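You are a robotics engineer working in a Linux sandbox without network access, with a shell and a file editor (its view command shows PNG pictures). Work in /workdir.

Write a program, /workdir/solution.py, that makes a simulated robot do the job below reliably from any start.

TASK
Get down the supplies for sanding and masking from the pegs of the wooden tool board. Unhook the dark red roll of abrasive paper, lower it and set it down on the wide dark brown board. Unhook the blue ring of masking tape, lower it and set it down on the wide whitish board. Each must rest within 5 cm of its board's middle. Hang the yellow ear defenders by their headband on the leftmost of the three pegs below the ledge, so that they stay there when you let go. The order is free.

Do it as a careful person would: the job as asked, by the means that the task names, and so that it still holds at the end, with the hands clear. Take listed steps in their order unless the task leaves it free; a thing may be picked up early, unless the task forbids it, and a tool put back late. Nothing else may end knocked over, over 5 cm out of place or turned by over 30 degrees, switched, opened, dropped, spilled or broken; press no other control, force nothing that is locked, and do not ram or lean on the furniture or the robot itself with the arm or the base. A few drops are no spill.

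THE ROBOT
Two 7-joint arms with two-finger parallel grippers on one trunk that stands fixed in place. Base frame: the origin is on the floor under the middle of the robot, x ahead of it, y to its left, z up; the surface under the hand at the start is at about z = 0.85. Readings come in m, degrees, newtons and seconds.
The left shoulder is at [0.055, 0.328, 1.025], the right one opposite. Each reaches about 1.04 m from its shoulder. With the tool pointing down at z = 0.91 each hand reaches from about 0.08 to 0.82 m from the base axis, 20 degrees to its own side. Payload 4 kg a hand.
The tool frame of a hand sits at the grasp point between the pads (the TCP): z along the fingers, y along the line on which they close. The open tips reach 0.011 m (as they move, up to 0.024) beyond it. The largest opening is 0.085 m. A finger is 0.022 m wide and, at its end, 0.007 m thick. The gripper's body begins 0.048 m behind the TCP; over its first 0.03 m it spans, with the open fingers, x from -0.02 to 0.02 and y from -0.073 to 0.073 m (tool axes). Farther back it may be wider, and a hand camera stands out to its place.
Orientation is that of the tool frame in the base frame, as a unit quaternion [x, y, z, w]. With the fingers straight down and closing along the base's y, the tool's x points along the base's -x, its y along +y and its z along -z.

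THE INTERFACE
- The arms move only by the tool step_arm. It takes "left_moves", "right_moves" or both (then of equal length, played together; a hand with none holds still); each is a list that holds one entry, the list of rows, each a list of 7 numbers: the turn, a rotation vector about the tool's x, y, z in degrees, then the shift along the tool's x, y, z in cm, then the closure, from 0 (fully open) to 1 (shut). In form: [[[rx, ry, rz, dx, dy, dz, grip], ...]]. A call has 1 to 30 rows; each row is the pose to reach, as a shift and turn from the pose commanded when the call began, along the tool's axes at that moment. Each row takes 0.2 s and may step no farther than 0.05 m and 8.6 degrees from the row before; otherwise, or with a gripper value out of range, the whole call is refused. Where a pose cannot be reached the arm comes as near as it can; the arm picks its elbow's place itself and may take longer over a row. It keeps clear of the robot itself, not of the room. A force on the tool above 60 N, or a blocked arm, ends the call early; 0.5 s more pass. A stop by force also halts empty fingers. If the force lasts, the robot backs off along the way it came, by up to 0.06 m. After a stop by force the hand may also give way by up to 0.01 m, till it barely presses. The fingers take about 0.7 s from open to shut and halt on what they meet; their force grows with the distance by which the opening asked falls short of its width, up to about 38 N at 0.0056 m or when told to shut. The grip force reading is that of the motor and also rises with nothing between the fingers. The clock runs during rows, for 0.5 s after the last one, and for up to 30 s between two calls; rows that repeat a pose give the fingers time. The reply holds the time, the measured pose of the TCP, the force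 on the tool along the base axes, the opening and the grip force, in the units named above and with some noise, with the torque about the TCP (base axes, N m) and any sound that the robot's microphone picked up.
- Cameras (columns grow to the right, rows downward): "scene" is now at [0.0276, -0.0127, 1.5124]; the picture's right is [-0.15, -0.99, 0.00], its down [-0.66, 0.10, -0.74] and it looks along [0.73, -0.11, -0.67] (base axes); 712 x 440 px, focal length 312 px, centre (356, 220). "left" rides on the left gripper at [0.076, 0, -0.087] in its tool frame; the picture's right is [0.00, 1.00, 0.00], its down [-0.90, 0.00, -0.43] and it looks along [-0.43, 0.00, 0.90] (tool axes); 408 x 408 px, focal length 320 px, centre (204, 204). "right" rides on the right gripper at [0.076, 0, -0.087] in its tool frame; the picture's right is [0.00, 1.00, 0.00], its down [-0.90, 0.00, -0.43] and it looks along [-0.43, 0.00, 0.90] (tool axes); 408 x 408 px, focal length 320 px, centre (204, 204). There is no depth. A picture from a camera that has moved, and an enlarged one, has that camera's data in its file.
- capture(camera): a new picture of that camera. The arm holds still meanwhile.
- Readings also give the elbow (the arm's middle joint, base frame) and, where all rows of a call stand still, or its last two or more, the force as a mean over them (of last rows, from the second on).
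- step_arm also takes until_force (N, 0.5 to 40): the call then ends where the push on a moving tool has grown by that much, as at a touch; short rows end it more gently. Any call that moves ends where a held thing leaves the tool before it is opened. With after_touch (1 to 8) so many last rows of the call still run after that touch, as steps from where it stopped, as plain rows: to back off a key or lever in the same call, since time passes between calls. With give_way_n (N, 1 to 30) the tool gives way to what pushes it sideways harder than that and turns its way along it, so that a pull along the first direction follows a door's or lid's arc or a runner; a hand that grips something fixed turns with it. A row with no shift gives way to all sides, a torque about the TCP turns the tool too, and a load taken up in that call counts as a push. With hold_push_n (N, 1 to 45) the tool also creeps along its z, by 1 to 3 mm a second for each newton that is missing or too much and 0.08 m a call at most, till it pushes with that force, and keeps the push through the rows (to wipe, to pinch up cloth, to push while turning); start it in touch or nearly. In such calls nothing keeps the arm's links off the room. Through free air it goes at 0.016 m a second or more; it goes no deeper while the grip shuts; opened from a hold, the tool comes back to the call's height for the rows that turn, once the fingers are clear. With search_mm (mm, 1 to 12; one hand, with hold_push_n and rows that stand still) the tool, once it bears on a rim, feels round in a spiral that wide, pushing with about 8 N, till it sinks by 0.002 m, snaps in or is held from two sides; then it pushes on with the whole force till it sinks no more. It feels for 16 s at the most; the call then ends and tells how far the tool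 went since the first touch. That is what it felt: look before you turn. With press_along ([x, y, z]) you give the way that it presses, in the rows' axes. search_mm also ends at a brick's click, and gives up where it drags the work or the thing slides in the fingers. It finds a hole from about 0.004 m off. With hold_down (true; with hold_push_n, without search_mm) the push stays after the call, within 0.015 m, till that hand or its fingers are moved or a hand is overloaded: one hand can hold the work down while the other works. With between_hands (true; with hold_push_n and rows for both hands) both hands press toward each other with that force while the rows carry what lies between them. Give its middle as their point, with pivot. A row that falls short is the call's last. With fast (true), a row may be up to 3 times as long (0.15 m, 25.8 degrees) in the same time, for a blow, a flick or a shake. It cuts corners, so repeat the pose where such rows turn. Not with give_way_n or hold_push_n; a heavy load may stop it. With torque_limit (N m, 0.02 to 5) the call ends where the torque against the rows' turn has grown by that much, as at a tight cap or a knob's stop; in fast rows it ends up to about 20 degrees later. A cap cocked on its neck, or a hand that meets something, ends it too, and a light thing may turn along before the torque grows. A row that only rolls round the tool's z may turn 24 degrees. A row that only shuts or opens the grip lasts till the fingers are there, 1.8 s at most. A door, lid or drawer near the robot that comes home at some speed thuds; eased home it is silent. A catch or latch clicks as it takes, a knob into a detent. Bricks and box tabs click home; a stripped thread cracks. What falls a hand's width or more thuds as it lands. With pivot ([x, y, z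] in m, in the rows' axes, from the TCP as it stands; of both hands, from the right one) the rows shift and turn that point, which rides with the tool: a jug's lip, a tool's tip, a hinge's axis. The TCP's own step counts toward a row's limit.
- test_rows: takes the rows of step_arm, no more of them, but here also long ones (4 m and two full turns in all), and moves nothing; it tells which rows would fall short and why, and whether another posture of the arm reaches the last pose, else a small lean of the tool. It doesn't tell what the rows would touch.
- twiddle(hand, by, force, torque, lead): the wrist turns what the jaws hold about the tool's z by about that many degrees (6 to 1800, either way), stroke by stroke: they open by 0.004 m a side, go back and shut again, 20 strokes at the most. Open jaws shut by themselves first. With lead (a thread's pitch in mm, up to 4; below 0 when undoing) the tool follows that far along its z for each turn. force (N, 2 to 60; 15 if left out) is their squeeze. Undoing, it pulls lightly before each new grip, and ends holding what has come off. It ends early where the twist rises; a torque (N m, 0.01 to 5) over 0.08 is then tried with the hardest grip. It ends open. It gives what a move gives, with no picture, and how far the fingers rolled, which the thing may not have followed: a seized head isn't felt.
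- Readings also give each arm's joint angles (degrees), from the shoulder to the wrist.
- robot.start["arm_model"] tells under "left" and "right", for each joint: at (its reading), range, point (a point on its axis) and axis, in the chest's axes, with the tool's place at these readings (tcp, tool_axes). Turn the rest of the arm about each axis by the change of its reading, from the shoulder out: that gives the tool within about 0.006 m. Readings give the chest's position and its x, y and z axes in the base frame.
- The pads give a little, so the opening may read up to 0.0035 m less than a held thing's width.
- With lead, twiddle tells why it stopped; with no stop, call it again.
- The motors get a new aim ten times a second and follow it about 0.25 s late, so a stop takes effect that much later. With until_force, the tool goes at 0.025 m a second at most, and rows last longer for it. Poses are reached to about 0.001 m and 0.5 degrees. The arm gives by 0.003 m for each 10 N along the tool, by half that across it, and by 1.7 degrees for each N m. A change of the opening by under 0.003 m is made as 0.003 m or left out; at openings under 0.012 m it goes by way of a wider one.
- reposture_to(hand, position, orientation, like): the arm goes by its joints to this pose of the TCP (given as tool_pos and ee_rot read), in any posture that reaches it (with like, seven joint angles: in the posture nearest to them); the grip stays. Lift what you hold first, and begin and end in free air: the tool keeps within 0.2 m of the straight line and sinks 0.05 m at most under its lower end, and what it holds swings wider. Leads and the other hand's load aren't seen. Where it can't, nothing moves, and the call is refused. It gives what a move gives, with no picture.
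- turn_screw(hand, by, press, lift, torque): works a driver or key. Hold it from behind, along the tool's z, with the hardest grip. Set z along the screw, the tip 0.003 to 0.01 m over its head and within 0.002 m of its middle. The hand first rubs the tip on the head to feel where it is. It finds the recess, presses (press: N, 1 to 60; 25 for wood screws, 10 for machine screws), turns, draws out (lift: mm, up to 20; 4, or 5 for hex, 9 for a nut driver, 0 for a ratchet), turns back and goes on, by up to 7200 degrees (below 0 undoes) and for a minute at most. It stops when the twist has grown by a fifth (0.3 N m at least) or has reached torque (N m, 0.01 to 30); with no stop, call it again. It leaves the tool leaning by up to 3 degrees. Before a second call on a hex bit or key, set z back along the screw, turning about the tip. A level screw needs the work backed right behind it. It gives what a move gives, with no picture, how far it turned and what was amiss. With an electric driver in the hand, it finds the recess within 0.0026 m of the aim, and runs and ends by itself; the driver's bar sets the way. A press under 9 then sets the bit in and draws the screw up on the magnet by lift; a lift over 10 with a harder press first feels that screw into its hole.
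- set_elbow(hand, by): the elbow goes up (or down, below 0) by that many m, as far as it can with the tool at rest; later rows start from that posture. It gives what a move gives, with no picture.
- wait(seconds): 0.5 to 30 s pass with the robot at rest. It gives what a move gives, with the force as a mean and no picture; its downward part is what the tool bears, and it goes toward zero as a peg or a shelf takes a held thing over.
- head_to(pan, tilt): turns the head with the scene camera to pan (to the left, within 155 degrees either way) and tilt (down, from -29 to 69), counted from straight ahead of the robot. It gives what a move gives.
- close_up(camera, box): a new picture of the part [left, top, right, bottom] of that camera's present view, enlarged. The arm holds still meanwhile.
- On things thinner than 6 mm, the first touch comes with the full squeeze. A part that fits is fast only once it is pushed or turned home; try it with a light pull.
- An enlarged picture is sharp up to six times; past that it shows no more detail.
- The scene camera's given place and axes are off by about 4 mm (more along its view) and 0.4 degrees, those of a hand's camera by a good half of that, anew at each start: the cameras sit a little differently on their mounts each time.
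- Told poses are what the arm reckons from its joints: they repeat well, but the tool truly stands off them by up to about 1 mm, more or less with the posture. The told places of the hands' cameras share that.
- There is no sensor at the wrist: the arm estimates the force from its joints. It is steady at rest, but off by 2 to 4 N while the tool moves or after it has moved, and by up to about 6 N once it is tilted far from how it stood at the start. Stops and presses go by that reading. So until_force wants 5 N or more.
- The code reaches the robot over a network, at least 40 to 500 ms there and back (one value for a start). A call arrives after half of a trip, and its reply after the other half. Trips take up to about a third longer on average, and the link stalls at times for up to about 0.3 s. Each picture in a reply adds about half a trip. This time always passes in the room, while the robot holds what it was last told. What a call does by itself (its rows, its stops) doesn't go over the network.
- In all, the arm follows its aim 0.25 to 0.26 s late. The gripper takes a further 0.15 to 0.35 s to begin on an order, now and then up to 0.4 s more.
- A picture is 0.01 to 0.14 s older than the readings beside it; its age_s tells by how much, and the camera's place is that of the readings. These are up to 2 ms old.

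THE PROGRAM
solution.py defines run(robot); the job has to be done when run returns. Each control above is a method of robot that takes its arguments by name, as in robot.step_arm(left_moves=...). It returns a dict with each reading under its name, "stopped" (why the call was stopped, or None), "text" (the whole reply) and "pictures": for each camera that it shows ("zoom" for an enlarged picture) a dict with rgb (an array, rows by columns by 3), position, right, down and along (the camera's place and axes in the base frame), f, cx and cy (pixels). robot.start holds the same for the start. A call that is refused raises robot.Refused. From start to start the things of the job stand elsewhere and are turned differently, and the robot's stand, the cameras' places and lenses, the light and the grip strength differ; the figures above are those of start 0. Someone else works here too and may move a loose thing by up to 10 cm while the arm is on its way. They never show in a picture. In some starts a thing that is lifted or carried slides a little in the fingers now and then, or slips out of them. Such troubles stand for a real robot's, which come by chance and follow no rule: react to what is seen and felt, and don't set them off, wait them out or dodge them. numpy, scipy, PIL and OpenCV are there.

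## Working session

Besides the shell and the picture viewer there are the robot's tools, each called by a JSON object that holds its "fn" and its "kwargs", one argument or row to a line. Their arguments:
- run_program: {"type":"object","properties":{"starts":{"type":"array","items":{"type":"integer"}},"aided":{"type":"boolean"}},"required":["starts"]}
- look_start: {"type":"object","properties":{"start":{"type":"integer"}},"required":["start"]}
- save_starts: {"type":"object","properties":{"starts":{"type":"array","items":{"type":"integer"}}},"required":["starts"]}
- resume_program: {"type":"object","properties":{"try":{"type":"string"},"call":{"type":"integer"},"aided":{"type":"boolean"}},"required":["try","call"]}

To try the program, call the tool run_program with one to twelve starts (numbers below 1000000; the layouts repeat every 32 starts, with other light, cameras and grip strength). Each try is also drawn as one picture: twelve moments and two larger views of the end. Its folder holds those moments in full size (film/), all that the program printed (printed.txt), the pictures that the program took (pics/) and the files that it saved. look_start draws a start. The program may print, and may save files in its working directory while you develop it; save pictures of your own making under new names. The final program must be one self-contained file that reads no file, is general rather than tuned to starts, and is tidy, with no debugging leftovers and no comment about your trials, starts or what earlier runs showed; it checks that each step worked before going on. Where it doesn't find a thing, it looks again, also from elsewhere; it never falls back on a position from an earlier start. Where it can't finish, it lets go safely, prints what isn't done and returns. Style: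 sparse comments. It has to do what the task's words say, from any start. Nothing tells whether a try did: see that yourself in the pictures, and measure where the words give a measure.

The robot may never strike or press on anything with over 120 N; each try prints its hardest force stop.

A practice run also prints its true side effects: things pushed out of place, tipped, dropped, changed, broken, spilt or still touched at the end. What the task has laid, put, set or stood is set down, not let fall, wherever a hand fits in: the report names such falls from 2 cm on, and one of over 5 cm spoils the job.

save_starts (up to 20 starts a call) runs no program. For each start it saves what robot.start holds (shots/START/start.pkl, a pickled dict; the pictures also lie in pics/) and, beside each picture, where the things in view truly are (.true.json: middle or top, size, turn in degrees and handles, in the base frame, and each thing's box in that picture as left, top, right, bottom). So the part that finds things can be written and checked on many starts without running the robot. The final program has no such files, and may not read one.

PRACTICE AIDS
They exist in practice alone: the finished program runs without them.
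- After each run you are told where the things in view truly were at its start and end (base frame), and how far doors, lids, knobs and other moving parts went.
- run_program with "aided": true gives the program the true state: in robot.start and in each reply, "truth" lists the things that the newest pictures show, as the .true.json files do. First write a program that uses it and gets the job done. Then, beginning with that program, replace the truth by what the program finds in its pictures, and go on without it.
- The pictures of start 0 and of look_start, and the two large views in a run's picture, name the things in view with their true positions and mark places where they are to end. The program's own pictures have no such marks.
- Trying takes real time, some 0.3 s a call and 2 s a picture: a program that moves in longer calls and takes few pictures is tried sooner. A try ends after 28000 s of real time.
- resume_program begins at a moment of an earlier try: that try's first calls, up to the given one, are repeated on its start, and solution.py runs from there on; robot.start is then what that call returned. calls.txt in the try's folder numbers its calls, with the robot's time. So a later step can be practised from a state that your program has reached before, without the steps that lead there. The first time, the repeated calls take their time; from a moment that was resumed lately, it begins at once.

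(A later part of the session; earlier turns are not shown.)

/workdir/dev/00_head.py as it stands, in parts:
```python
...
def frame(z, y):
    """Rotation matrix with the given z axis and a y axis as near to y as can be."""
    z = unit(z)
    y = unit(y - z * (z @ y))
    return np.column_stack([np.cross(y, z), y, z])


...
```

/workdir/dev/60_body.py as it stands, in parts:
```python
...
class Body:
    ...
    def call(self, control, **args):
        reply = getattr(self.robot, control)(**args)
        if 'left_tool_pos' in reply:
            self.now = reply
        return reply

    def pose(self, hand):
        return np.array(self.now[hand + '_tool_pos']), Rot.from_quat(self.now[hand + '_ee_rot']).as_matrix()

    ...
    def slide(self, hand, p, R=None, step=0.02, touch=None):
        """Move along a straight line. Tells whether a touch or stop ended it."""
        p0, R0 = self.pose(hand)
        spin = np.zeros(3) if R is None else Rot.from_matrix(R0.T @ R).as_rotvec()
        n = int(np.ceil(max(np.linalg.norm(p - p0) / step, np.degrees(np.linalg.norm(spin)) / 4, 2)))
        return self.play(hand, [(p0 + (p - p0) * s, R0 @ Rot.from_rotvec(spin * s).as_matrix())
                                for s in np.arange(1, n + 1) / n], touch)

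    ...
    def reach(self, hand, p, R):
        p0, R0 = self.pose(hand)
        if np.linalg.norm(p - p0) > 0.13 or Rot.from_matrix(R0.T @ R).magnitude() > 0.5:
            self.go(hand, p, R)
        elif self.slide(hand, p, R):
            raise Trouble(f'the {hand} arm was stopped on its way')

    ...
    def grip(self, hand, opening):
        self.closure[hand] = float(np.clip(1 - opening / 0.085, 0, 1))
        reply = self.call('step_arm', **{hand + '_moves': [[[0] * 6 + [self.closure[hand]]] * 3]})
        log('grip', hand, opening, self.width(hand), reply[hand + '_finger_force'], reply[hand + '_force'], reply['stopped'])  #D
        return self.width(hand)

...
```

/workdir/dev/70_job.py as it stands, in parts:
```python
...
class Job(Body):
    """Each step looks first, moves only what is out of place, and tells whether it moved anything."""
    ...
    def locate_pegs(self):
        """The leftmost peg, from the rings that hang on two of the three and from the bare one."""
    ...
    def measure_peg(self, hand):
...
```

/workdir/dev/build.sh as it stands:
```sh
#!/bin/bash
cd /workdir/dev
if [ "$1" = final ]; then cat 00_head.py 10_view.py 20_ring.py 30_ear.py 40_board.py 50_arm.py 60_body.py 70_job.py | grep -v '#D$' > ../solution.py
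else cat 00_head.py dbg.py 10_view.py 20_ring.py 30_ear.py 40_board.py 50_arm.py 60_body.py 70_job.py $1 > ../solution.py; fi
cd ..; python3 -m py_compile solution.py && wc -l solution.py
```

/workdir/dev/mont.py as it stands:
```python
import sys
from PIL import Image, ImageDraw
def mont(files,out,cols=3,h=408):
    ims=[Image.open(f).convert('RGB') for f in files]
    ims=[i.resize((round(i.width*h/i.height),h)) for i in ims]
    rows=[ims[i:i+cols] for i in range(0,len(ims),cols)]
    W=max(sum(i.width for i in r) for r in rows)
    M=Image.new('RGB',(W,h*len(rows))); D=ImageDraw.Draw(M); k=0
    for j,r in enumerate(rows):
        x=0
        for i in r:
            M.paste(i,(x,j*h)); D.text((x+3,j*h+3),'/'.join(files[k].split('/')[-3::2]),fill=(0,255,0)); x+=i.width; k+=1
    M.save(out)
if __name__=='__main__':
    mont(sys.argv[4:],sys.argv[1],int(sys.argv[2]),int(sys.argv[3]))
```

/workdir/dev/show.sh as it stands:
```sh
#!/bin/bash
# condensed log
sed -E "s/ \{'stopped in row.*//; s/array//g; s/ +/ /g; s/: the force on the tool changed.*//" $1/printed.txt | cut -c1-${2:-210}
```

```bash
cd /workdir; dev/show.sh runs/008_start4 200 | grep -n -A70 'tip \[' | head -130
```

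```text
77:tip [ 0.925 -0.1001 1.2254] 0.20310786 was [ 0.92 -0.0991 1.2254]
78-play right 3 [ 0.7502 -0.044 1.2054] at [ 0.75 -0.0445 1.2063] F [2.6, -2.3, -0.4] w 0.0846 t 126.8 
79-refused it found no way there; nothing moved
80-play right 30 [ 0.3447 -0.0178 1.1758] at [ 0.3444 -0.018 1.1759] F [1.6, -0.3, -2.0] w 0.0846 t 133.6 
81-play right 18 [ 0.2184 -0.1049 1.0274] at [ 0.2177 -0.1043 1.0282] F [1.8, -0.1, -0.1] w 0.0846 t 137.8 
82-sweep q [ -54. -48. -68. 107. -29. 90. -107.] got [ -50. -23. -91. 106. -9. 79. -137.]
83-track [ 0.2937 -0.1417 0.876 ] [-0.8215 -0.5403 -0.1822] [-0.1523 -0.1001 0.9833] 0.92
84-grip right 0.03 0.0296 0.1 [1.9, -0.1, -0.1] None
85-play right 4 [ 0.2325 -0.1133 0.9599] at [ 0.2321 -0.1138 0.9593] F [1.5, 1.5, 1.4] w 0.0296 t 141.5 
86-track [ 0.2943 -0.1416 0.876 ] [-0.8239 -0.5366 -0.1822] [-0.1527 -0.0994 0.9833] 0.95
87-play right 2 [ 0.2374 -0.1226 0.9213] at [ 0.2374 -0.122 0.9219] F [2.7, -0.6, 0.1] w 0.0296 t 142.7 
88-track [ 0.2939 -0.142 0.876 ] [-0.8211 -0.541 -0.1822] [-0.1522 -0.1003 0.9833] 0.95
89-play right 2 [ 0.2373 -0.1243 0.9175] at [ 0.2374 -0.1245 0.9177] F [2.2, 0.5, 1.7] w 0.0296 t 143.8 
90-play right 10 [ 0.2411 -0.1331 0.8828] at [ 0.2413 -0.1333 0.8827] F [0.5, 0.5, 2.1] w 0.0296 t 146.4 
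91-grip right 0 0.0109 41.6 [0.7, -0.3, 2.3] None
92-play right 13 [ 0.2414 -0.1334 1.0327] at [ 0.2405 -0.1336 1.0331] F [1.5, -1.1, -3.9] w 0.0109 t 151.4 
93-held [-0.004 -0.0516 0.0143] 0.0127 [ 0.5085 10.3174 -3.7662] 0.98
94-aim 0 0.0351 0.3
95-play right 30 [ 0.6116 -0.0604 1.2096] at [ 0.6105 -0.0608 1.2119] F [3.6, 0.2, -3.3] w 0.0109 t 158.5 
96-play right 24 [ 0.7714 -0.1346 1.2543] at [ 0.7721 -0.1343 1.2525] F [3.5, -0.6, -4.1] w 0.0105 t 163.9 
97-sweep q [ 29. 24. 11. 98. -22. -34. 61.] got [ 54. 28. 48. 99. -4. -30. 29.]
98-held [-0.0026 -0.0517 0.0113] 0.011 [0.64 8.6044 1.3677] 0.98
99-aim 0 0.028 1.1
100-play right 5 [ 0.8688 -0.1331 1.2471] at [ 0.8688 -0.1332 1.2467] F [3.7, -2.3, -2.1] w 0.0105 t 165.7 
101-held [-0.0034 -0.0517 0.0096] 0.0045 [ 1.3433 2.6788 -0.1367] 0.97
102-aim 0 0.024 1.4
103-play right 2 [ 0.8795 -0.1321 1.2467] at [ 0.8802 -0.132 1.2466] F [2.8, -1.7, -1.8] w 0.0105 t 167.1 
104-play right 17 [ 0.9443 -0.1321 1.2411] at [ 0.9405 -0.1329 1.241 ] F [-0.7, -1.0, -3.9] w 0.0105 t 171.3 stopped in row 17 (right hand)
105-held [-0.0032 -0.0516 0.0053] 0.0072 [ 0.487 -3.2622 -0.3898] 0.98
106-aim 0 0.028 1.0
107-play right 2 [ 0.9478 -0.1328 1.2401] at [ 0.9405 -0.1311 1.241 ] F [0.4, -0.4, -3.8] w 0.0105 t 172.7 stopped in row 2 (right hand)
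108-play right 10 [ 0.9478 -0.1328 1.2041] at [ 0.9406 -0.1324 1.2408] F [0.6, -0.2, -3.7] w 0.0105 t 173.7 stopped in row 2 (right hand)
109-grip right 0.026500000000000003 0.0269 0.6 [3.5, -1.9, -2.7] None
110-play right 8 [ 0.8815 -0.1322 1.2461] at [ 0.881 -0.1326 1.2455] F [3.8, -1.2, -4.5] w 0.0269 t 177.4 
111-go right [ 0.765 -0.1001 1.1654] q [ 36. 33. 9. 100. -40. -48. 24.] got [ 37. 33. 10. 100. -40. -48. 24.] t 180.2 None
112-grip right 0.085 0.085 0.0 [2.2, -1.7, -3.7] None
113-on_peg [ 61.2051 -14.3334 -27.6472] 0.0 54.4597304073464
114-ear defenders onto the leftmost peg: they did not stay on the peg
115-TROUBLE at t 182.2
116-go right [ 0.27 -0.4454 1.18 ] q [-11. -10. 13. 91. 2. 99. 25.] got [-11. -10. 14. 91. 2. 99. 25.] t 193.3 None
117-plan 6.65 right [ 0.6025 -0.7858 0.1396] [ 0.264 0.0312 -0.964 ]
118-go right [ 0.763 -0.188 1.0274] q [10. 50. -6. 34. 6. 80. 25.] got [11. 50. -3. 34. 5. 80. 25.] t 197.4 None
119-track [ 0.8491 -0.2133 0.876 ] [ 0.0531 0.9818 -0.1822] [0.0098 0.182 0.9833] 0.94
120-grip right 0.03 0.03 0.2 [1.8, 0.2, -1.3] None
121-play right 4 [ 0.7937 -0.1746 0.9599] at [ 0.7936 -0.1738 0.9607] F [0.5, -1.1, -1.2] w 0.03 t 201.0 
122-track [ 0.8487 -0.2126 0.876 ] [ 0.0736 0.9805 -0.1822] [0.0136 0.1817 0.9833] 0.97
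123-play right 3 [ 0.8047 -0.1717 0.9213] at [ 0.805 -0.172 0.9211] F [2.0, -0.6, 0.8] w 0.03 t 202.3 
124-track [ 0.8483 -0.2126 0.876 ] [ 0.0985 0.9783 -0.1822] [0.0183 0.1813 0.9833] 0.96
125-play right 2 [ 0.8065 -0.1707 0.9175] at [ 0.8059 -0.1705 0.9173] F [1.0, 0.1, -1.7] w 0.03 t 203.5 
126-play right 9 [ 0.816 -0.17 0.8828] at [ 0.8157 -0.1704 0.8823] F [1.3, 0.0, -0.8] w 0.03 t 205.9 
127-grip right 0 0.0113 41.6 [0.3, 0.7, -1.4] None
128-play right 13 [ 0.816 -0.1698 1.0321] at [ 0.8152 -0.1698 0.9785] F [2.0, -0.7, -4.3] w 0.0113 t 210.0 {'right hand out of reach, approached as far as the arm can': 'row 9 (row 9: joint 4 at its end (
129-ear defenders onto the leftmost peg: the right arm falls short
130-TROUBLE at t 210.0
131-aside [ 0.484 -0.06 0.876] [ 0. 0.9833 -0.1822]
132-play right 21 [ 0.4475 -0.0206 1.0321] at [ 0.4469 -0.0209 1.0317] F [0.7, -0.4, -2.2] w 0.0113 t 215.0 
133-sweep q [44. 18. 0. 90. 10. 60. -6.] got [42. 18. -2. 90. 10. 60. -7.]
134-play right 4 [ 0.4475 -0.0206 0.9521] at [ 0.4474 -0.0212 0.9517] F [1.4, -0.5, -3.0] w 0.0113 t 216.4 
135-play right 24 [ 0.4475 -0.0206 0.8571] at [ 0.4471 -0.0205 0.9126] F [1.5, 0.3, -2.5] w 0.0113 t 219.4 stopped in row 12 (right hand)
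136-play right 14 [ 0.4475 -0.0206 0.8571] at [ 0.4477 -0.0208 0.9116] F [0.8, 0.7, 0.2] w 0.0113 t 220.7 stopped in row 3 (right hand)
137-grip right 0.027299999999999998 0.0277 0.1 [1.8, 0.0, -1.6] None
138-play right 8 [ 0.4318 -0.0228 0.9692] at [ 0.4315 -0.0232 0.9691] F [0.2, -0.7, -2.2] w 0.0277 t 224.6 
139-play right 5 [ 0.4212 -0.0249 1.0077] at [ 0.4212 -0.0248 1.0077] F [2.2, 0.0, -0.2] w 0.0277 t 226.1 
140-play right 2 [ 0.4212 -0.0248 1.0186] at [ 0.4213 -0.0247 1.0187] F [0.0, -0.9, -3.3] w 0.0277 t 227.1 
141-grip right 0.085 0.0846 0.2 [0.1, -0.7, -3.2] None
142-go right [ 0.27 -0.4454 1.18 ] q [-11. -10. 13. 91. 2. 99. 25.] got [-11. -10. 14. 91. 2. 99. 25.] t 235.1 None
143-plan 1.92 right [-0.5191 -0.7593 -0.3923] [ 0.246 0.3069 -0.9194]
144-go right [ 0.4206 -0.3154 1.0026] q [-16. 3. -0. 117. -27. 54. -4.] got [ -8. 3. 8. 117. -27. 54. -4.] t 238.9 None
145-track [ 0.4916 -0.2146 0.8784] [ 0.1264 -0.9472 -0.2948] [-0.3015 -0.3198 0.8982] 0.73
146-plan 1.65 right [ 0.6214 -0.7417 0.2525] [ 0.3008 -0.0717 -0.951 ]
147-go right [0.3993 0.0025 1.0319] q [ 46. 19. -13. 90. 23. 68. -25.] got [ 46. 19. -12. 89. 23. 68. -24.] t 243.0 None
```

```bash
cd /workdir; ls runs/008_start4/pics | tr '\n' ' ' | cut -c1-1800; grep -n -E "capture|close" runs/008_start4/calls.txt | head -40 | tr '\n' ';'
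```

```text
000_left.json 000_left.png 000_right.json 000_right.png 000_scene.json 000_scene.png 005_scene.json 005_scene.png 006_zoom.json 006_zoom.png 007_zoom.json 007_zoom.png 008_zoom.json 008_zoom.png 009_zoom.json 009_zoom.png 012_right.json 012_right.png 015_right.json 015_right.png 017_right.json 017_right.png 030_right.json 030_right.png 032_right.json 032_right.png 041_right.json 041_right.png 043_scene.json 043_scene.png 044_zoom.json 044_zoom.png 047_right.json 047_right.png 050_right.json 050_right.png 052_right.json 052_right.png 065_right.json 065_right.png 067_right.json 067_right.png 076_right.json 076_right.png 078_scene.json 078_scene.png 079_zoom.json 079_zoom.png 083_right.json 083_right.png 085_right.json 085_right.png 091_right.json 091_right.png 095_right.json 095_right.png 097_right.json 097_right.png 103_right.json 103_right.png 107_right.json 107_right.png 109_right.json 109_right.png 112_right.json 112_right.png 121_right.json 121_right.png 125_scene.json 125_scene.png 126_zoom.json 126_zoom.png 128_right.json 128_right.png 131_right.json 131_right.png 133_right.json 133_right.png 152_scene.json 152_scene.png 153_zoom.json 153_zoom.png 155_right.json 155_right.png 157_right.json 157_right.png 160_right.json 160_right.png 163_right.json 163_right.png 168_right.json 168_right.png 172_right.json 172_right.png 174_right.json 174_right.png 177_right.json 177_right.png 186_right.json 186_right.png 190_scene.json 190_scene.png 191_zoom.json 191_zoom.png 193_right.json 193_right.png 195_right.json 195_right.png 198_right.json 198_right.png 200_right.json 200_right.png 206_right.json 206_right.png 209_right.json 209_right.png 224_scene.json 224_scene.png 225_zoom.json 225_zoom.png 226_zoom.json 226_zoom.png 227_zoom.json 227_zoom.png 229_right.json 229_right.png
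3:3 14.0 s capture;4:4 14.3 s close_up;5:5 14.5 s close_up;6:6 14.7 s close_up;7:7 15.3 s close_up;9:9 23.8 s capture;12:12 27.3 s capture;14:14 28.6 s capture;23:23 48.3 s capture;25:25 49.9 s capture;32:32 60.9 s capture;34:34 63.7 s capture;35:35 64.3 s close_up;37:37 72.3 s capture;40:40 75.6 s capture;42:42 77.0 s capture;51:51 96.9 s capture;53:53 98.7 s capture;60:60 109.5 s capture;62:62 114.1 s capture;63:63 114.2 s close_up;66:66 123.7 s capture;68:68 125.6 s capture;72:72 137.9 s capture;75:75 141.6 s capture;77:77 142.8 s capture;82:82 151.4 s capture;85:85 163.9 s capture;87:87 165.8 s capture;90:90 171.4 s capture;97:97 182.3 s capture;100:100 193.3 s capture;101:101 193.5 s close_up;103:103 197.5 s capture;106:106 201.1 s capture;108:108 202.4 s capture;124:124 235.2 s capture;125:125 235.3 s close_up;127:127 239.0 s capture;129:129 243.1 s capture;
```

```bash
cd /workdir; P=runs/008_start4/pics; python3 dev/mont.py tmp/m.png 3 408 $P/103_right.png $P/107_right.png $P/109_right.png $P/112_right.png $P/121_right.png $P/125_scene.png
```

```text
(no output)
```

View /workdir/tmp/m.png

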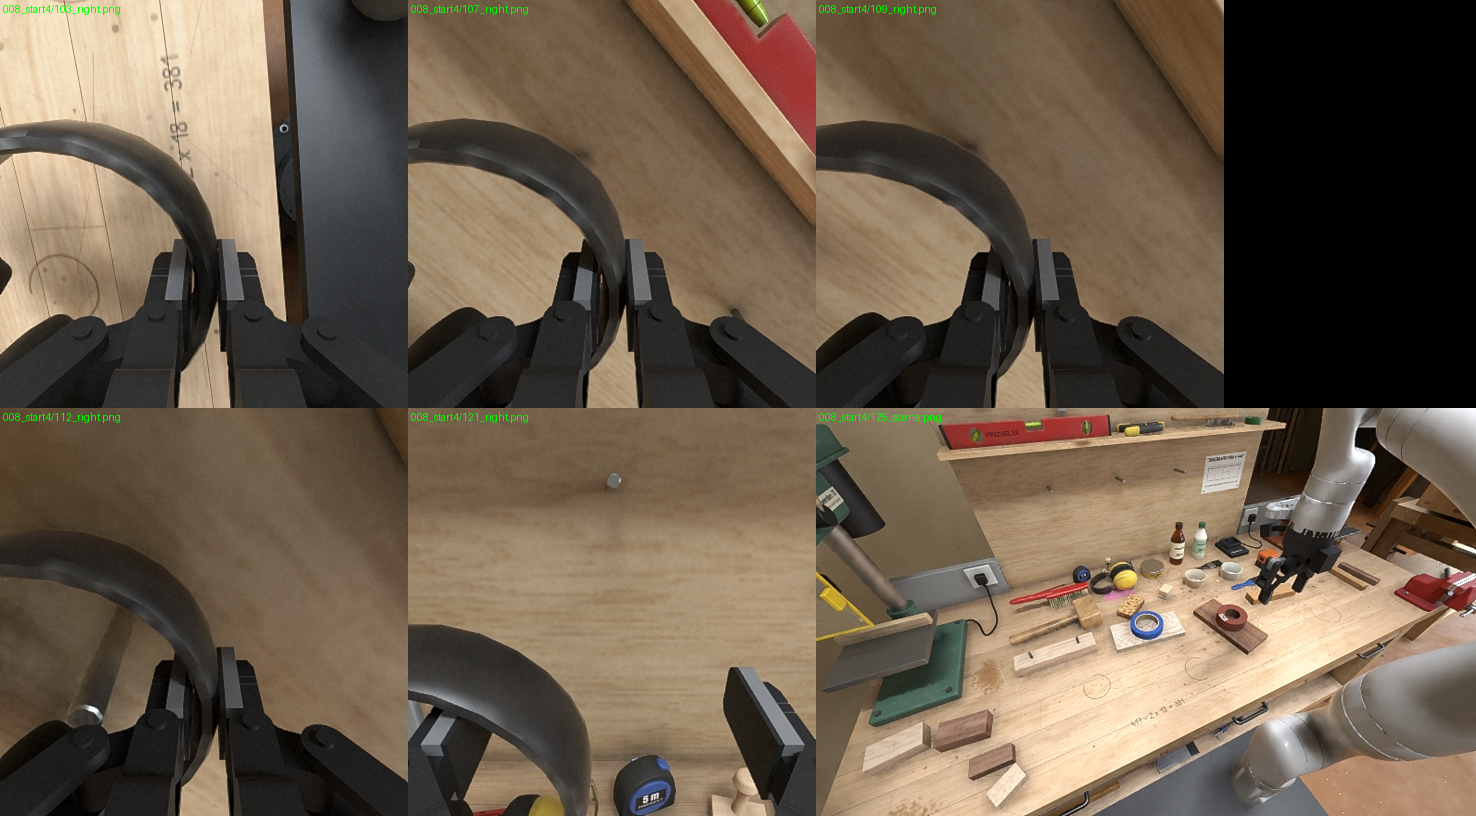

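```bash
cd /workdir; for r in runs/007_start1 runs/007_start2 runs/008_start3 runs/008_start5 runs/008_start6 runs/008_start7 runs/008_start8 runs/008_start9; do echo $r; dev/show.sh $r 150 | grep -E '^tip' ; dev/show.sh $r 150 | grep -B14 -m1 '^on_peg' | grep -v -E '^aim|^go' | cut -c1-140; done
```

```text
runs/007_start1
tip [0.9283 0.201 1.2303] 0.16597304 was [0.9243 0.202 1.2293]
play left 21 [0.7741 0.2337 1.2603] at [0.7745 0.2336 1.2601] F [-0.1, -2.6, -4.1] w 0.0112 t 164.4 
sweep q [ 13. 19. 0. 98. -31. -25. 76.] got [ 12. 19. -2. 97. -33. -25. 78.]
held [-0.0017 0.0514 0.0205] 0.0048 [-0.1336 1.7471 -0.1587] 0.99
play left 5 [0.8654 0.2332 1.2527] at [0.8654 0.2333 1.2532] F [-0.2, -1.7, -4.6] w 0.0112 t 166.5 
held [-0.0005 0.0515 0.0212] 0.0023 [-0.633 0.7886 -0.1076] 0.98
play left 2 [0.874 0.2337 1.2513] at [0.8742 0.2335 1.2511] F [-0.2, 0.2, -3.2] w 0.0112 t 167.9 
play left 17 [0.9388 0.2337 1.2456] at [0.9388 0.2335 1.2452] F [0.5, 0.6, -3.6] w 0.0112 t 171.9 
held [-0.0016 0.0517 0.0199] 0.0035 [-1.3898 -1.1592 0.9984] 0.99
play left 2 [0.9388 0.2337 1.2452] at [0.9389 0.2343 1.2457] F [0.1, -0.4, -3.7] w 0.0112 t 173.3 
play left 9 [0.9388 0.2337 1.2112] at [0.9381 0.2341 1.2213] F [0.6, -0.9, -2.0] w 0.0112 t 175.9 stopped in row 9 (left hand)
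grip left 0.027200000000000002 0.0275 0.0 [1.1, -0.4, -1.9] None
play left 8 [0.8786 0.2333 1.2263] at [0.8788 0.2334 1.2268] F [0.7, -0.4, -3.7] w 0.0275 t 179.8 
grip left 0.085 0.0851 0.0 [-0.4, -0.7, -2.3] None
on_peg [-0.0032 0.0034 0.0018] 0.96 4.310267991221054
runs/007_start2
tip [0.9235 0.2992 1.2298] 0.23389073 was [0.9205 0.3002 1.2288]
play left 7 [0.7756 0.3325 1.2589] at [0.775 0.3338 1.2583] F [-0.3, 0.7, -1.0] w 0.0112 t 182.5 
sweep q [ 0. 19. 0. 102. -2. -29. 52.] got [ -3. 19. -4. 102. -5. -30. 55.]
held [0.0011 0.0522 0.0131] 0.0092 [ 2.3564 3.1664 -1.5719] 0.99
play left 5 [0.8671 0.332 1.2519] at [0.8668 0.3311 1.2514] F [-0.5, -0.4, -1.8] w 0.0112 t 184.7 
held [0.0008 0.0522 0.015 ] 0.003 [1.1792 0.0552 0.3388] 0.99
play left 2 [0.8763 0.3322 1.2513] at [0.877 0.3326 1.2512] F [-0.2, 0.3, -1.6] w 0.0112 t 186.1 
play left 17 [0.941 0.3322 1.2456] at [0.9409 0.3316 1.2453] F [-1.1, 0.3, -1.8] w 0.0112 t 190.3 
held [0.0007 0.0523 0.0113] 0.0061 [-2.195 -1.505 0.2364] 0.99
play left 2 [0.9427 0.3323 1.2449] at [0.9413 0.3327 1.2464] F [-4.5, -0.3, -1.2] w 0.0112 t 191.8 
play left 9 [0.9427 0.3323 1.2109] at [0.9429 0.3321 1.2217] F [-2.0, 0.4, 1.7] w 0.0112 t 194.2 stopped in row 9 (left hand)
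grip left 0.027200000000000002 0.0277 0.0 [-2.1, 0.3, 1.6] None
play left 8 [0.8831 0.3321 1.2269] at [0.883 0.3328 1.2264] F [-0.7, 0.4, 1.8] w 0.0277 t 198.2 
grip left 0.085 0.0851 0.1 [-1.6, 0.0, 1.0] None
on_peg [ 0.0044 -0.003 0.0016] 0.96 4.897449125290353
runs/008_start3
tip [0.9251 0.0011 1.2256] 0.22443898 was [0.9211 0.0001 1.2256]
play right 5 [ 0.8639 -0.0324 1.247 ] at [ 0.8643 -0.0327 1.2464] F [0.8, -3.0, -0.8] w 0.0108 t 167.1 
held [-0.0028 -0.0518 0.0158] 0.0007 [-0.2046 0.3329 0.0936] 0.98
play right 2 [ 0.8738 -0.0324 1.2462] at [ 0.8736 -0.0321 1.2461] F [0.2, -0.8, -0.9] w 0.0108 t 168.3 
play right 17 [ 0.9385 -0.0324 1.2406] at [ 0.9385 -0.0324 1.2407] F [0.4, -1.7, -0.1] w 0.0108 t 172.4 
held [-0.0034 -0.0519 0.0125] 0.0059 [ 2.0425 -2.0747 -0.0712] 0.99
play right 2 [ 0.9398 -0.0322 1.2402] at [ 0.9396 -0.0321 1.2408] F [-1.9, -1.3, -0.6] w 0.0108 t 173.6 
play right 10 [ 0.9398 -0.0322 1.2042] at [ 0.9396 -0.0327 1.2196] F [-0.1, -3.0, 3.7] w 0.0108 t 175.8 stopped in row 8 (right hand)
grip right 0.0268 0.0273 0.1 [-0.3, -2.7, 4.0] None
play right 8 [ 0.8798 -0.0327 1.2247] at [ 0.88 -0.0334 1.2254] F [0.6, -1.2, 2.5] w 0.0273 t 179.5 
grip right 0.085 0.0852 0.1 [0.4, 1.1, 3.3] None
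on_peg [ 0.0058 -0.0008 0.0008] 0.97 5.087591753093825
runs/008_start5
tip [ 0.9269 -0.1029 1.2256] 0.19070351 was [ 0.9229 -0.1019 1.2246]
play right 5 [ 0.8644 -0.1355 1.2484] at [ 0.8647 -0.1356 1.2489] F [-2.5, 3.0, -4.6] w 0.0102 t 174.7 
held [-0.0039 -0.0521 0.0177] 0.001 [-0.2497 0.4727 0.1043] 0.99
play right 2 [ 0.8741 -0.1354 1.2478] at [ 0.8735 -0.1349 1.2475] F [-1.7, 2.7, -3.9] w 0.0102 t 176.5 
play right 17 [ 0.9389 -0.1354 1.2421] at [ 0.9397 -0.137 1.2421] F [-3.2, 3.7, -3.9] w 0.0102 t 180.6 
held [-0.0028 -0.0524 0.0139] 0.0069 [ 2.2045 -2.1944 1.1597] 0.99
play right 2 [ 0.9405 -0.1355 1.2413] at [ 0.9407 -0.1353 1.24 ] F [-2.6, 1.4, -6.6] w 0.0102 t 182.3 
play right 9 [ 0.9405 -0.1355 1.2053] at [ 0.9397 -0.1347 1.2205] F [-3.0, 3.5, -1.0] w 0.0102 t 184.7 stopped in row 8 (right hand)
grip right 0.0262 0.0256 0.0 [-2.5, 2.8, -0.5] None
play right 8 [ 0.8799 -0.1348 1.2256] at [ 0.8803 -0.1346 1.2255] F [-2.2, 2.5, -3.0] w 0.0256 t 188.8 
grip right 0.085 0.0851 0.0 [-1.5, 1.3, -2.3] None
on_peg [0.0019 0.0014 0.0011] 0.96 4.117503747696496
runs/008_start6
tip [ 0.9223 -0.001 1.2327] 0.25891256 was [0.9243 0.002 1.2237]
play left 5 [0.8649 0.0325 1.2542] at [0.8651 0.0327 1.255 ] F [0.8, 2.7, 3.4] w 0.0112 t 198.5 
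held [-0.0008 0.0519 0.0121] 0.0012 [-0.1045 -0.094 0.5526] 1.0
play left 2 [0.8754 0.0325 1.2533] at [0.8752 0.0321 1.2527] F [-0.1, 3.8, 2.3] w 0.0112 t 200.4 
play left 17 [0.9401 0.0325 1.2476] at [0.9404 0.0327 1.2476] F [-0.8, 3.4, 3.5] w 0.0112 t 204.5 
held [-0.001 0.0519 0.0097] 0.0041 [-1.1657 -1.4791 0.4921] 1.0
play left 2 [0.9414 0.0328 1.247 ] at [0.9405 0.0319 1.2474] F [-2.6, 4.3, 4.4] w 0.0112 t 206.3 
play left 10 [0.9414 0.0328 1.211 ] at [0.9401 0.032 1.2413] F [-5.1, 6.3, 1.9] w 0.0112 t 207.7 stopped in row 3 (left hand)
play left 8 [0.9414 0.0328 1.211 ] at [0.9429 0.0335 1.2237] F [0.9, 3.5, 5.8] w 0.0112 t 210.2 stopped in row 8 (left hand)
grip left 0.027200000000000002 0.0273 0.0 [1.8, 2.8, 5.4] None
play left 8 [0.8829 0.0331 1.2291] at [0.8825 0.0325 1.2284] F [1.1, 3.3, 3.9] w 0.0276 t 214.4 
grip left 0.085 0.0847 0.1 [1.9, 3.7, 5.5] None
on_peg [0.0021 0.0015 0.0013] 0.96 3.733546102244626
runs/008_start7
tip [0.9243 0.0999 1.2279] 0.20218003 was [0.9223 0.0999 1.2259]
play left 5 [0.8614 0.1334 1.2502] at [0.8619 0.1329 1.25 ] F [0.7, 1.8, 0.4] w 0.0112 t 177.0 
held [-0.0021 0.0521 0.0193] 0.0023 [-1.5749 1.0607 0.1125] 0.98
play left 2 [0.8694 0.1332 1.2491] at [0.8696 0.1335 1.2501] F [0.7, 1.4, 1.5] w 0.0112 t 178.5 
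play left 17 [0.9342 0.1332 1.2435] at [0.9339 0.1333 1.2428] F [0.9, 0.6, 0.6] w 0.0112 t 182.7 
held [-0.0025 0.0521 0.0183] 0.0017 [ 0.1787 -0.7866 0.1316] 0.99
play left 2 [0.9353 0.1333 1.2434] at [0.9353 0.1341 1.2437] F [1.5, 1.4, 0.9] w 0.0112 t 184.3 
play left 10 [0.9353 0.1333 1.2074] at [0.9352 0.1347 1.2196] F [0.7, 1.2, 3.0] w 0.0112 t 187.0 stopped in row 10 (left hand)
grip left 0.027200000000000002 0.0277 0.1 [1.5, 0.8, 2.9] None
play left 8 [0.876 0.1332 1.2254] at [0.8755 0.1323 1.2247] F [2.2, 0.8, 1.5] w 0.0277 t 191.0 
grip left 0.085 0.0851 0.1 [2.1, 0.8, 3.1] None
on_peg [0.0006 0.0003 0.0014] 0.97 4.846574996144375
runs/008_start8
tip [ 0.9206 -0.0025 1.2264] 0.20950314 was [ 0.9166 -0.0005 1.2274]
play right 5 [ 0.8629 -0.0337 1.2491] at [ 0.8625 -0.0337 1.2484] F [2.0, 1.3, -2.8] w 0.0108 t 172.3 
held [-0.0039 -0.0515 0.0135] 0.0019 [-0.3152 0.0617 0.6 ] 1.0
play right 2 [ 0.8719 -0.0335 1.2486] at [ 0.8722 -0.0344 1.2491] F [2.0, 0.4, -4.2] w 0.0108 t 173.7 
play right 17 [ 0.9366 -0.0335 1.2429] at [ 0.9362 -0.0328 1.2417] F [2.3, 2.2, -2.3] w 0.0108 t 177.8 
held [-0.0042 -0.0514 0.0107] 0.0048 [-0.1449 -1.9487 -1.1768] 1.0
play right 2 [ 0.9393 -0.0343 1.242 ] at [ 0.9398 -0.0349 1.2424] F [2.9, 1.8, -3.5] w 0.0108 t 179.1 
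play right 10 [ 0.9393 -0.0343 1.206 ] at [ 0.939 -0.0328 1.2211] F [3.5, 2.3, -0.3] w 0.0108 t 181.5 stopped in row 9 (right hand)
grip right 0.0268 0.0268 0.1 [3.0, 1.1, -0.1] None
play right 8 [ 0.8798 -0.0344 1.2268] at [ 0.88 -0.0339 1.2265] F [3.4, 1.1, -0.6] w 0.0268 t 185.3 
grip right 0.085 0.0848 0.0 [3.1, 1.7, -0.2] None
on_peg [0.0018 0.0004 0.0018] 0.96 5.317356653695472
runs/008_start9
tip [0.9211 0.2526 1.2338] 0.21702112 was [0.9191 0.2536 1.2328]
play left 5 [0.863 0.2177 1.2543] at [0.8631 0.2181 1.2546] F [0.1, -2.8, -2.0] w 0.0108 t 157.7 
held [ 0.0006 -0.0522 0.013 ] 0.0024 [-1.4782 -0.3447 0.2994] 0.99
play left 2 [0.8736 0.2181 1.2541] at [0.8736 0.2181 1.2541] F [1.1, -5.3, -1.1] w 0.0108 t 158.8 
play left 17 [0.9383 0.2181 1.2485] at [0.9385 0.2187 1.2479] F [-0.8, -2.8, -2.0] w 0.0108 t 162.8 
held [-0.0004 -0.0523 0.0115] 0.0038 [ 1.6436 -1.3241 -0.8739] 0.98
play left 2 [0.9383 0.2183 1.2482] at [0.9383 0.2182 1.2481] F [-0.7, -4.0, 0.7] w 0.0108 t 163.9 
play left 9 [0.9383 0.2183 1.2122] at [0.9381 0.2182 1.2244] F [0.9, -3.3, 1.2] w 0.0108 t 166.4 stopped in row 9 (left hand)
grip left 0.0268 0.0273 0.1 [1.4, -2.4, 0.4] None
play left 8 [0.8783 0.2181 1.2296] at [0.8781 0.2183 1.2302] F [1.0, -3.1, 1.0] w 0.0273 t 170.3 
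grip left 0.085 0.0851 0.0 [1.4, -2.0, 1.4] None
on_peg [ 0.0002 -0.002 0.0017] 0.96 3.736280259102176
```

View /workdir/runs/008_start3/film.png

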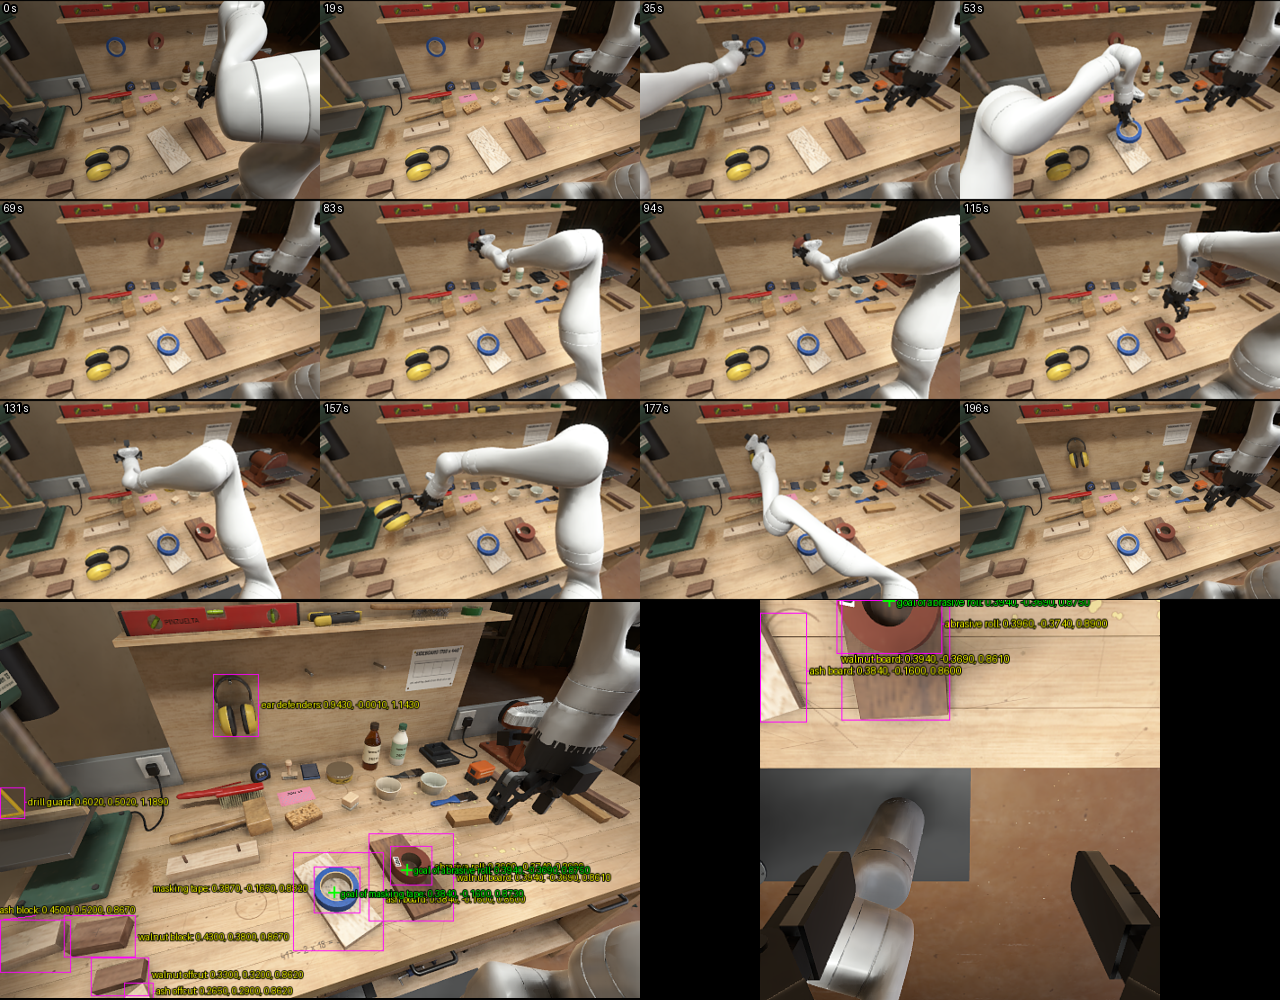

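```bash
cd /workdir; cat > dev/exp3.py <<'EOF'

def run(robot):
    b=Job(robot); h='right'
    print([t for t in robot.start['truth'] if 'peg' in t['name']])
    b.locate_pegs()
    b.peg = b.peg - Y*0.5
    b.measure_peg(h)
    tip=b.peg.copy()
    b.grip(h,0)
    for d in ([0,0,0],[0,.06,0],[0,.06,-.06],[0,.06,-.13]):
        b.reach(h, tip+d-X*.06, frame(X,-Y))
        b.slide(h, tip+d+X*.08, step=.003, touch=6)
        r=b.call('wait',seconds=1)
        print('TOUCH',d,b.pose(h)[0],r[h+'_force'],'front',b.pose(h)[0][0]+.024)
        b.slide(h, tip+d-X*.06)
EOF
dev/build.sh exp3.py
```

```text
1299 solution.py
```

{"fn": "run_program", "kwargs": {
  "starts": [3],
  "aided": true
}}

```text
start 3: the program ran to its end; ended at 82 s after 32 calls; force stops 0; side effects: none; picture: runs/011_start3/film.png
truly, at the start (base frame, m): abrasive roll middle [0.92, -0.25, 1.207], turned -78.0 degrees; walnut board middle [0.394, -0.369, 0.861], turned 3.0 degrees; masking tape middle [0.922, 0.0, 1.194], turned -103.0 degrees; ash board middle [0.384, -0.16, 0.86], turned 16.0 degrees; ear defenders middle [0.384, 0.121, 0.891], turned -169.0 degrees; left peg top [0.96, 0.0, 1.229], turned -90.0 degrees; walnut offcut middle [0.33, 0.32, 0.862], turned -90.0 degrees; walnut block middle [0.43, 0.38, 0.867], turned -96.0 degrees; drill guard middle [0.602, 0.502, 1.189], turned to 0.0 degrees (shut 0.0, open 100.0); ash offcut middle [0.265, 0.29, 0.862], turned -60.0 degrees; ash block middle [0.45, 0.52, 0.867], turned -82.0 degrees; left dowel middle [0.57, 0.2, 0.898], slid to 0.0 (shut 0.0, open 0.014); dowelled rail middle [0.57, 0.13, 0.87], turned -90.0 degrees; right dowel middle [0.57, 0.06, 0.898], slid to 0.0 (shut 0.0, open 0.014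); felt polishing block middle [0.7, -0.32, 0.871], turned -57.0 degrees; middle bench drawer middle [0.429, -0.375, 0.695], slid to 0.0 (shut 0.0, open 0.36)
truly, at the end (base frame, m): abrasive roll middle [0.92, -0.25, 1.207], turned -78.0 degrees; walnut board middle [0.394, -0.369, 0.861], turned 3.0 degrees; masking tape middle [0.922, 0.0, 1.194], turned -103.0 degrees; ash board middle [0.384, -0.16, 0.86], turned 16.0 degrees; ear defenders middle [0.384, 0.121, 0.891], turned -169.0 degrees; left peg top [0.96, 0.0, 1.229], turned -90.0 degrees; lid middle [0.9, -0.48, 1.033], turned -90.0 degrees; oil bottle middle [0.9, -0.48, 0.944], turned -90.0 degrees; lid middle [0.9, -0.6, 1.013], turned -90.0 degrees; wax tin lid middle [0.87, -0.34, 0.881], turned -90.0 degrees; glue bottle middle [0.9, -0.6, 0.934], turned -90.0 degrees; wax tin middle [0.87, -0.34, 0.867], turned -90.0 degrees; oil dish middle [0.72, -0.47, 0.873], turned -90.0 degrees; oil brush middle [0.8, -0.58, 0.857], turned -90.0 degrees; felt polishing block middle [0.7, -0.32, 0.871], turned -57.0 degrees; spring clamp middle [0.97, -0.336, 1.372], turned -90.0 degrees
truly, parts that move: drill guard turns from 0 (shut) to 100 (open) degrees: 0 at the start, 0 to 0 on the way, 0 at the end; left dowel slides from 0 (shut) to 14 (open) mm: 0 at the start, 0 to 0 on the way, 0 at the end; right dowel slides from 0 (shut) to 14 (open) mm: 0 at the start, 0 to 0 on the way, 0 at the end; middle bench drawer slides from 0 (shut) to 360 (open) mm: 0 at the start, 0 to 0 on the way, 0 at the end
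 the tool got"}
TOUCH [0, 0, 0] [ 0.8958 -0.5004  1.2255] [-1.4, -1.6, 3.2] front 0.9198000000000001
play right 2 [ 0.8676 -0.5006  1.2251] at [ 0.8677 -0.5009  1.2245] F [0.8, -2.8, 4.0] w 0.0 t 41.2  
play right 4 [ 0.8676 -0.4406  1.2251] at [ 0.8672 -0.4408  1.2252] F [-0.2, -3.7, 2.8] w 0.0 t 42.6  
play right 30 [ 0.9568 -0.4407  1.2251] at [ 0.9566 -0.4397  1.2247] F [-0.4, -0.9, 3.9] w 0.0 t 49.2  
play right 17 [ 1.0076 -0.4406  1.2251] at [ 0.9733 -0.4396  1.226 ] F [-1.3, -0.6, 3.4] w 0.0 t 51.3 stopped in row 8 (right hand): the force on the tool changed by as much as was asked; the commanded pose now l {'stopped in row 8 (right hand)': "the force on the tool changed by as much as was asked; the commanded pose now lies on the row's line, as far along as the tool got"}
TOUCH [0, 0.06, 0] [ 0.973  -0.4395  1.2262] [-1.0, 0.2, 2.8] front 0.997
play right 6 [ 0.8676 -0.4406  1.2251] at [ 0.8672 -0.4426  1.2244] F [1.6, -1.9, 3.1] w 0.0 t 54.6  
play right 3 [ 0.8676 -0.4406  1.1651] at [ 0.8677 -0.4404  1.166 ] F [0.1, 0.5, 2.0] w 0.0 t 55.8  
play right 30 [ 0.957  -0.4405  1.1654] at [ 0.9579 -0.4396  1.1653] F [-0.7, 0.5, 3.2] w 0.0 t 62.3  
play right 17 [ 1.0076 -0.4406  1.1651] at [ 0.9781 -0.4404  1.1652] F [-1.6, -0.9, 3.0] w 0.0 t 64.8 stopped in row 9 (right hand): the force on the tool changed by as much as was asked; the commanded pose now l {'stopped in row 9 (right hand)': "the force on the tool changed by as much as was asked; the commanded pose now lies on the row's line, as far along as the tool got"}
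TOUCH [0, 0.06, -0.06] [ 0.9781 -0.4406  1.1651] [-1.2, -1.0, 2.9] front 1.0021
play right 6 [ 0.8676 -0.4406  1.1651] at [ 0.8674 -0.4417  1.1647] F [0.7, -1.1, 2.3] w 0.0 t 68.1  
play right 4 [ 0.8676 -0.4406  1.0951] at [ 0.8679 -0.4409  1.095 ] F [-0.5, -0.3, 5.7] w 0.0 t 69.5  
play right 30 [ 0.9571 -0.4407  1.0951] at [ 0.9571 -0.4395  1.0953] F [-0.4, -1.1, 1.7] w 0.0 t 76.0  
play right 17 [ 1.0076 -0.4406  1.0951] at [ 0.9781 -0.4406  1.0948] F [0.6, 0.7, 2.1] w 0.0 t 78.5 stopped in row 9 (right hand): the force on the tool changed by as much as was asked; the commanded pose now l {'stopped in row 9 (right hand)': "the force on the tool changed by as much as was asked; the commanded pose now lies on the row's line, as far along as the tool got"}
TOUCH [0, 0.06, -0.13] [ 0.9781 -0.4408  1.0948] [1.1, 0.8, 2.2] front 1.0021
play right 6 [ 0.8676 -0.4406  1.0951] at [ 0.8677 -0.4412  1.0957] F [0.7, -1.3, 1.6] w 0.0 t 81.8
```

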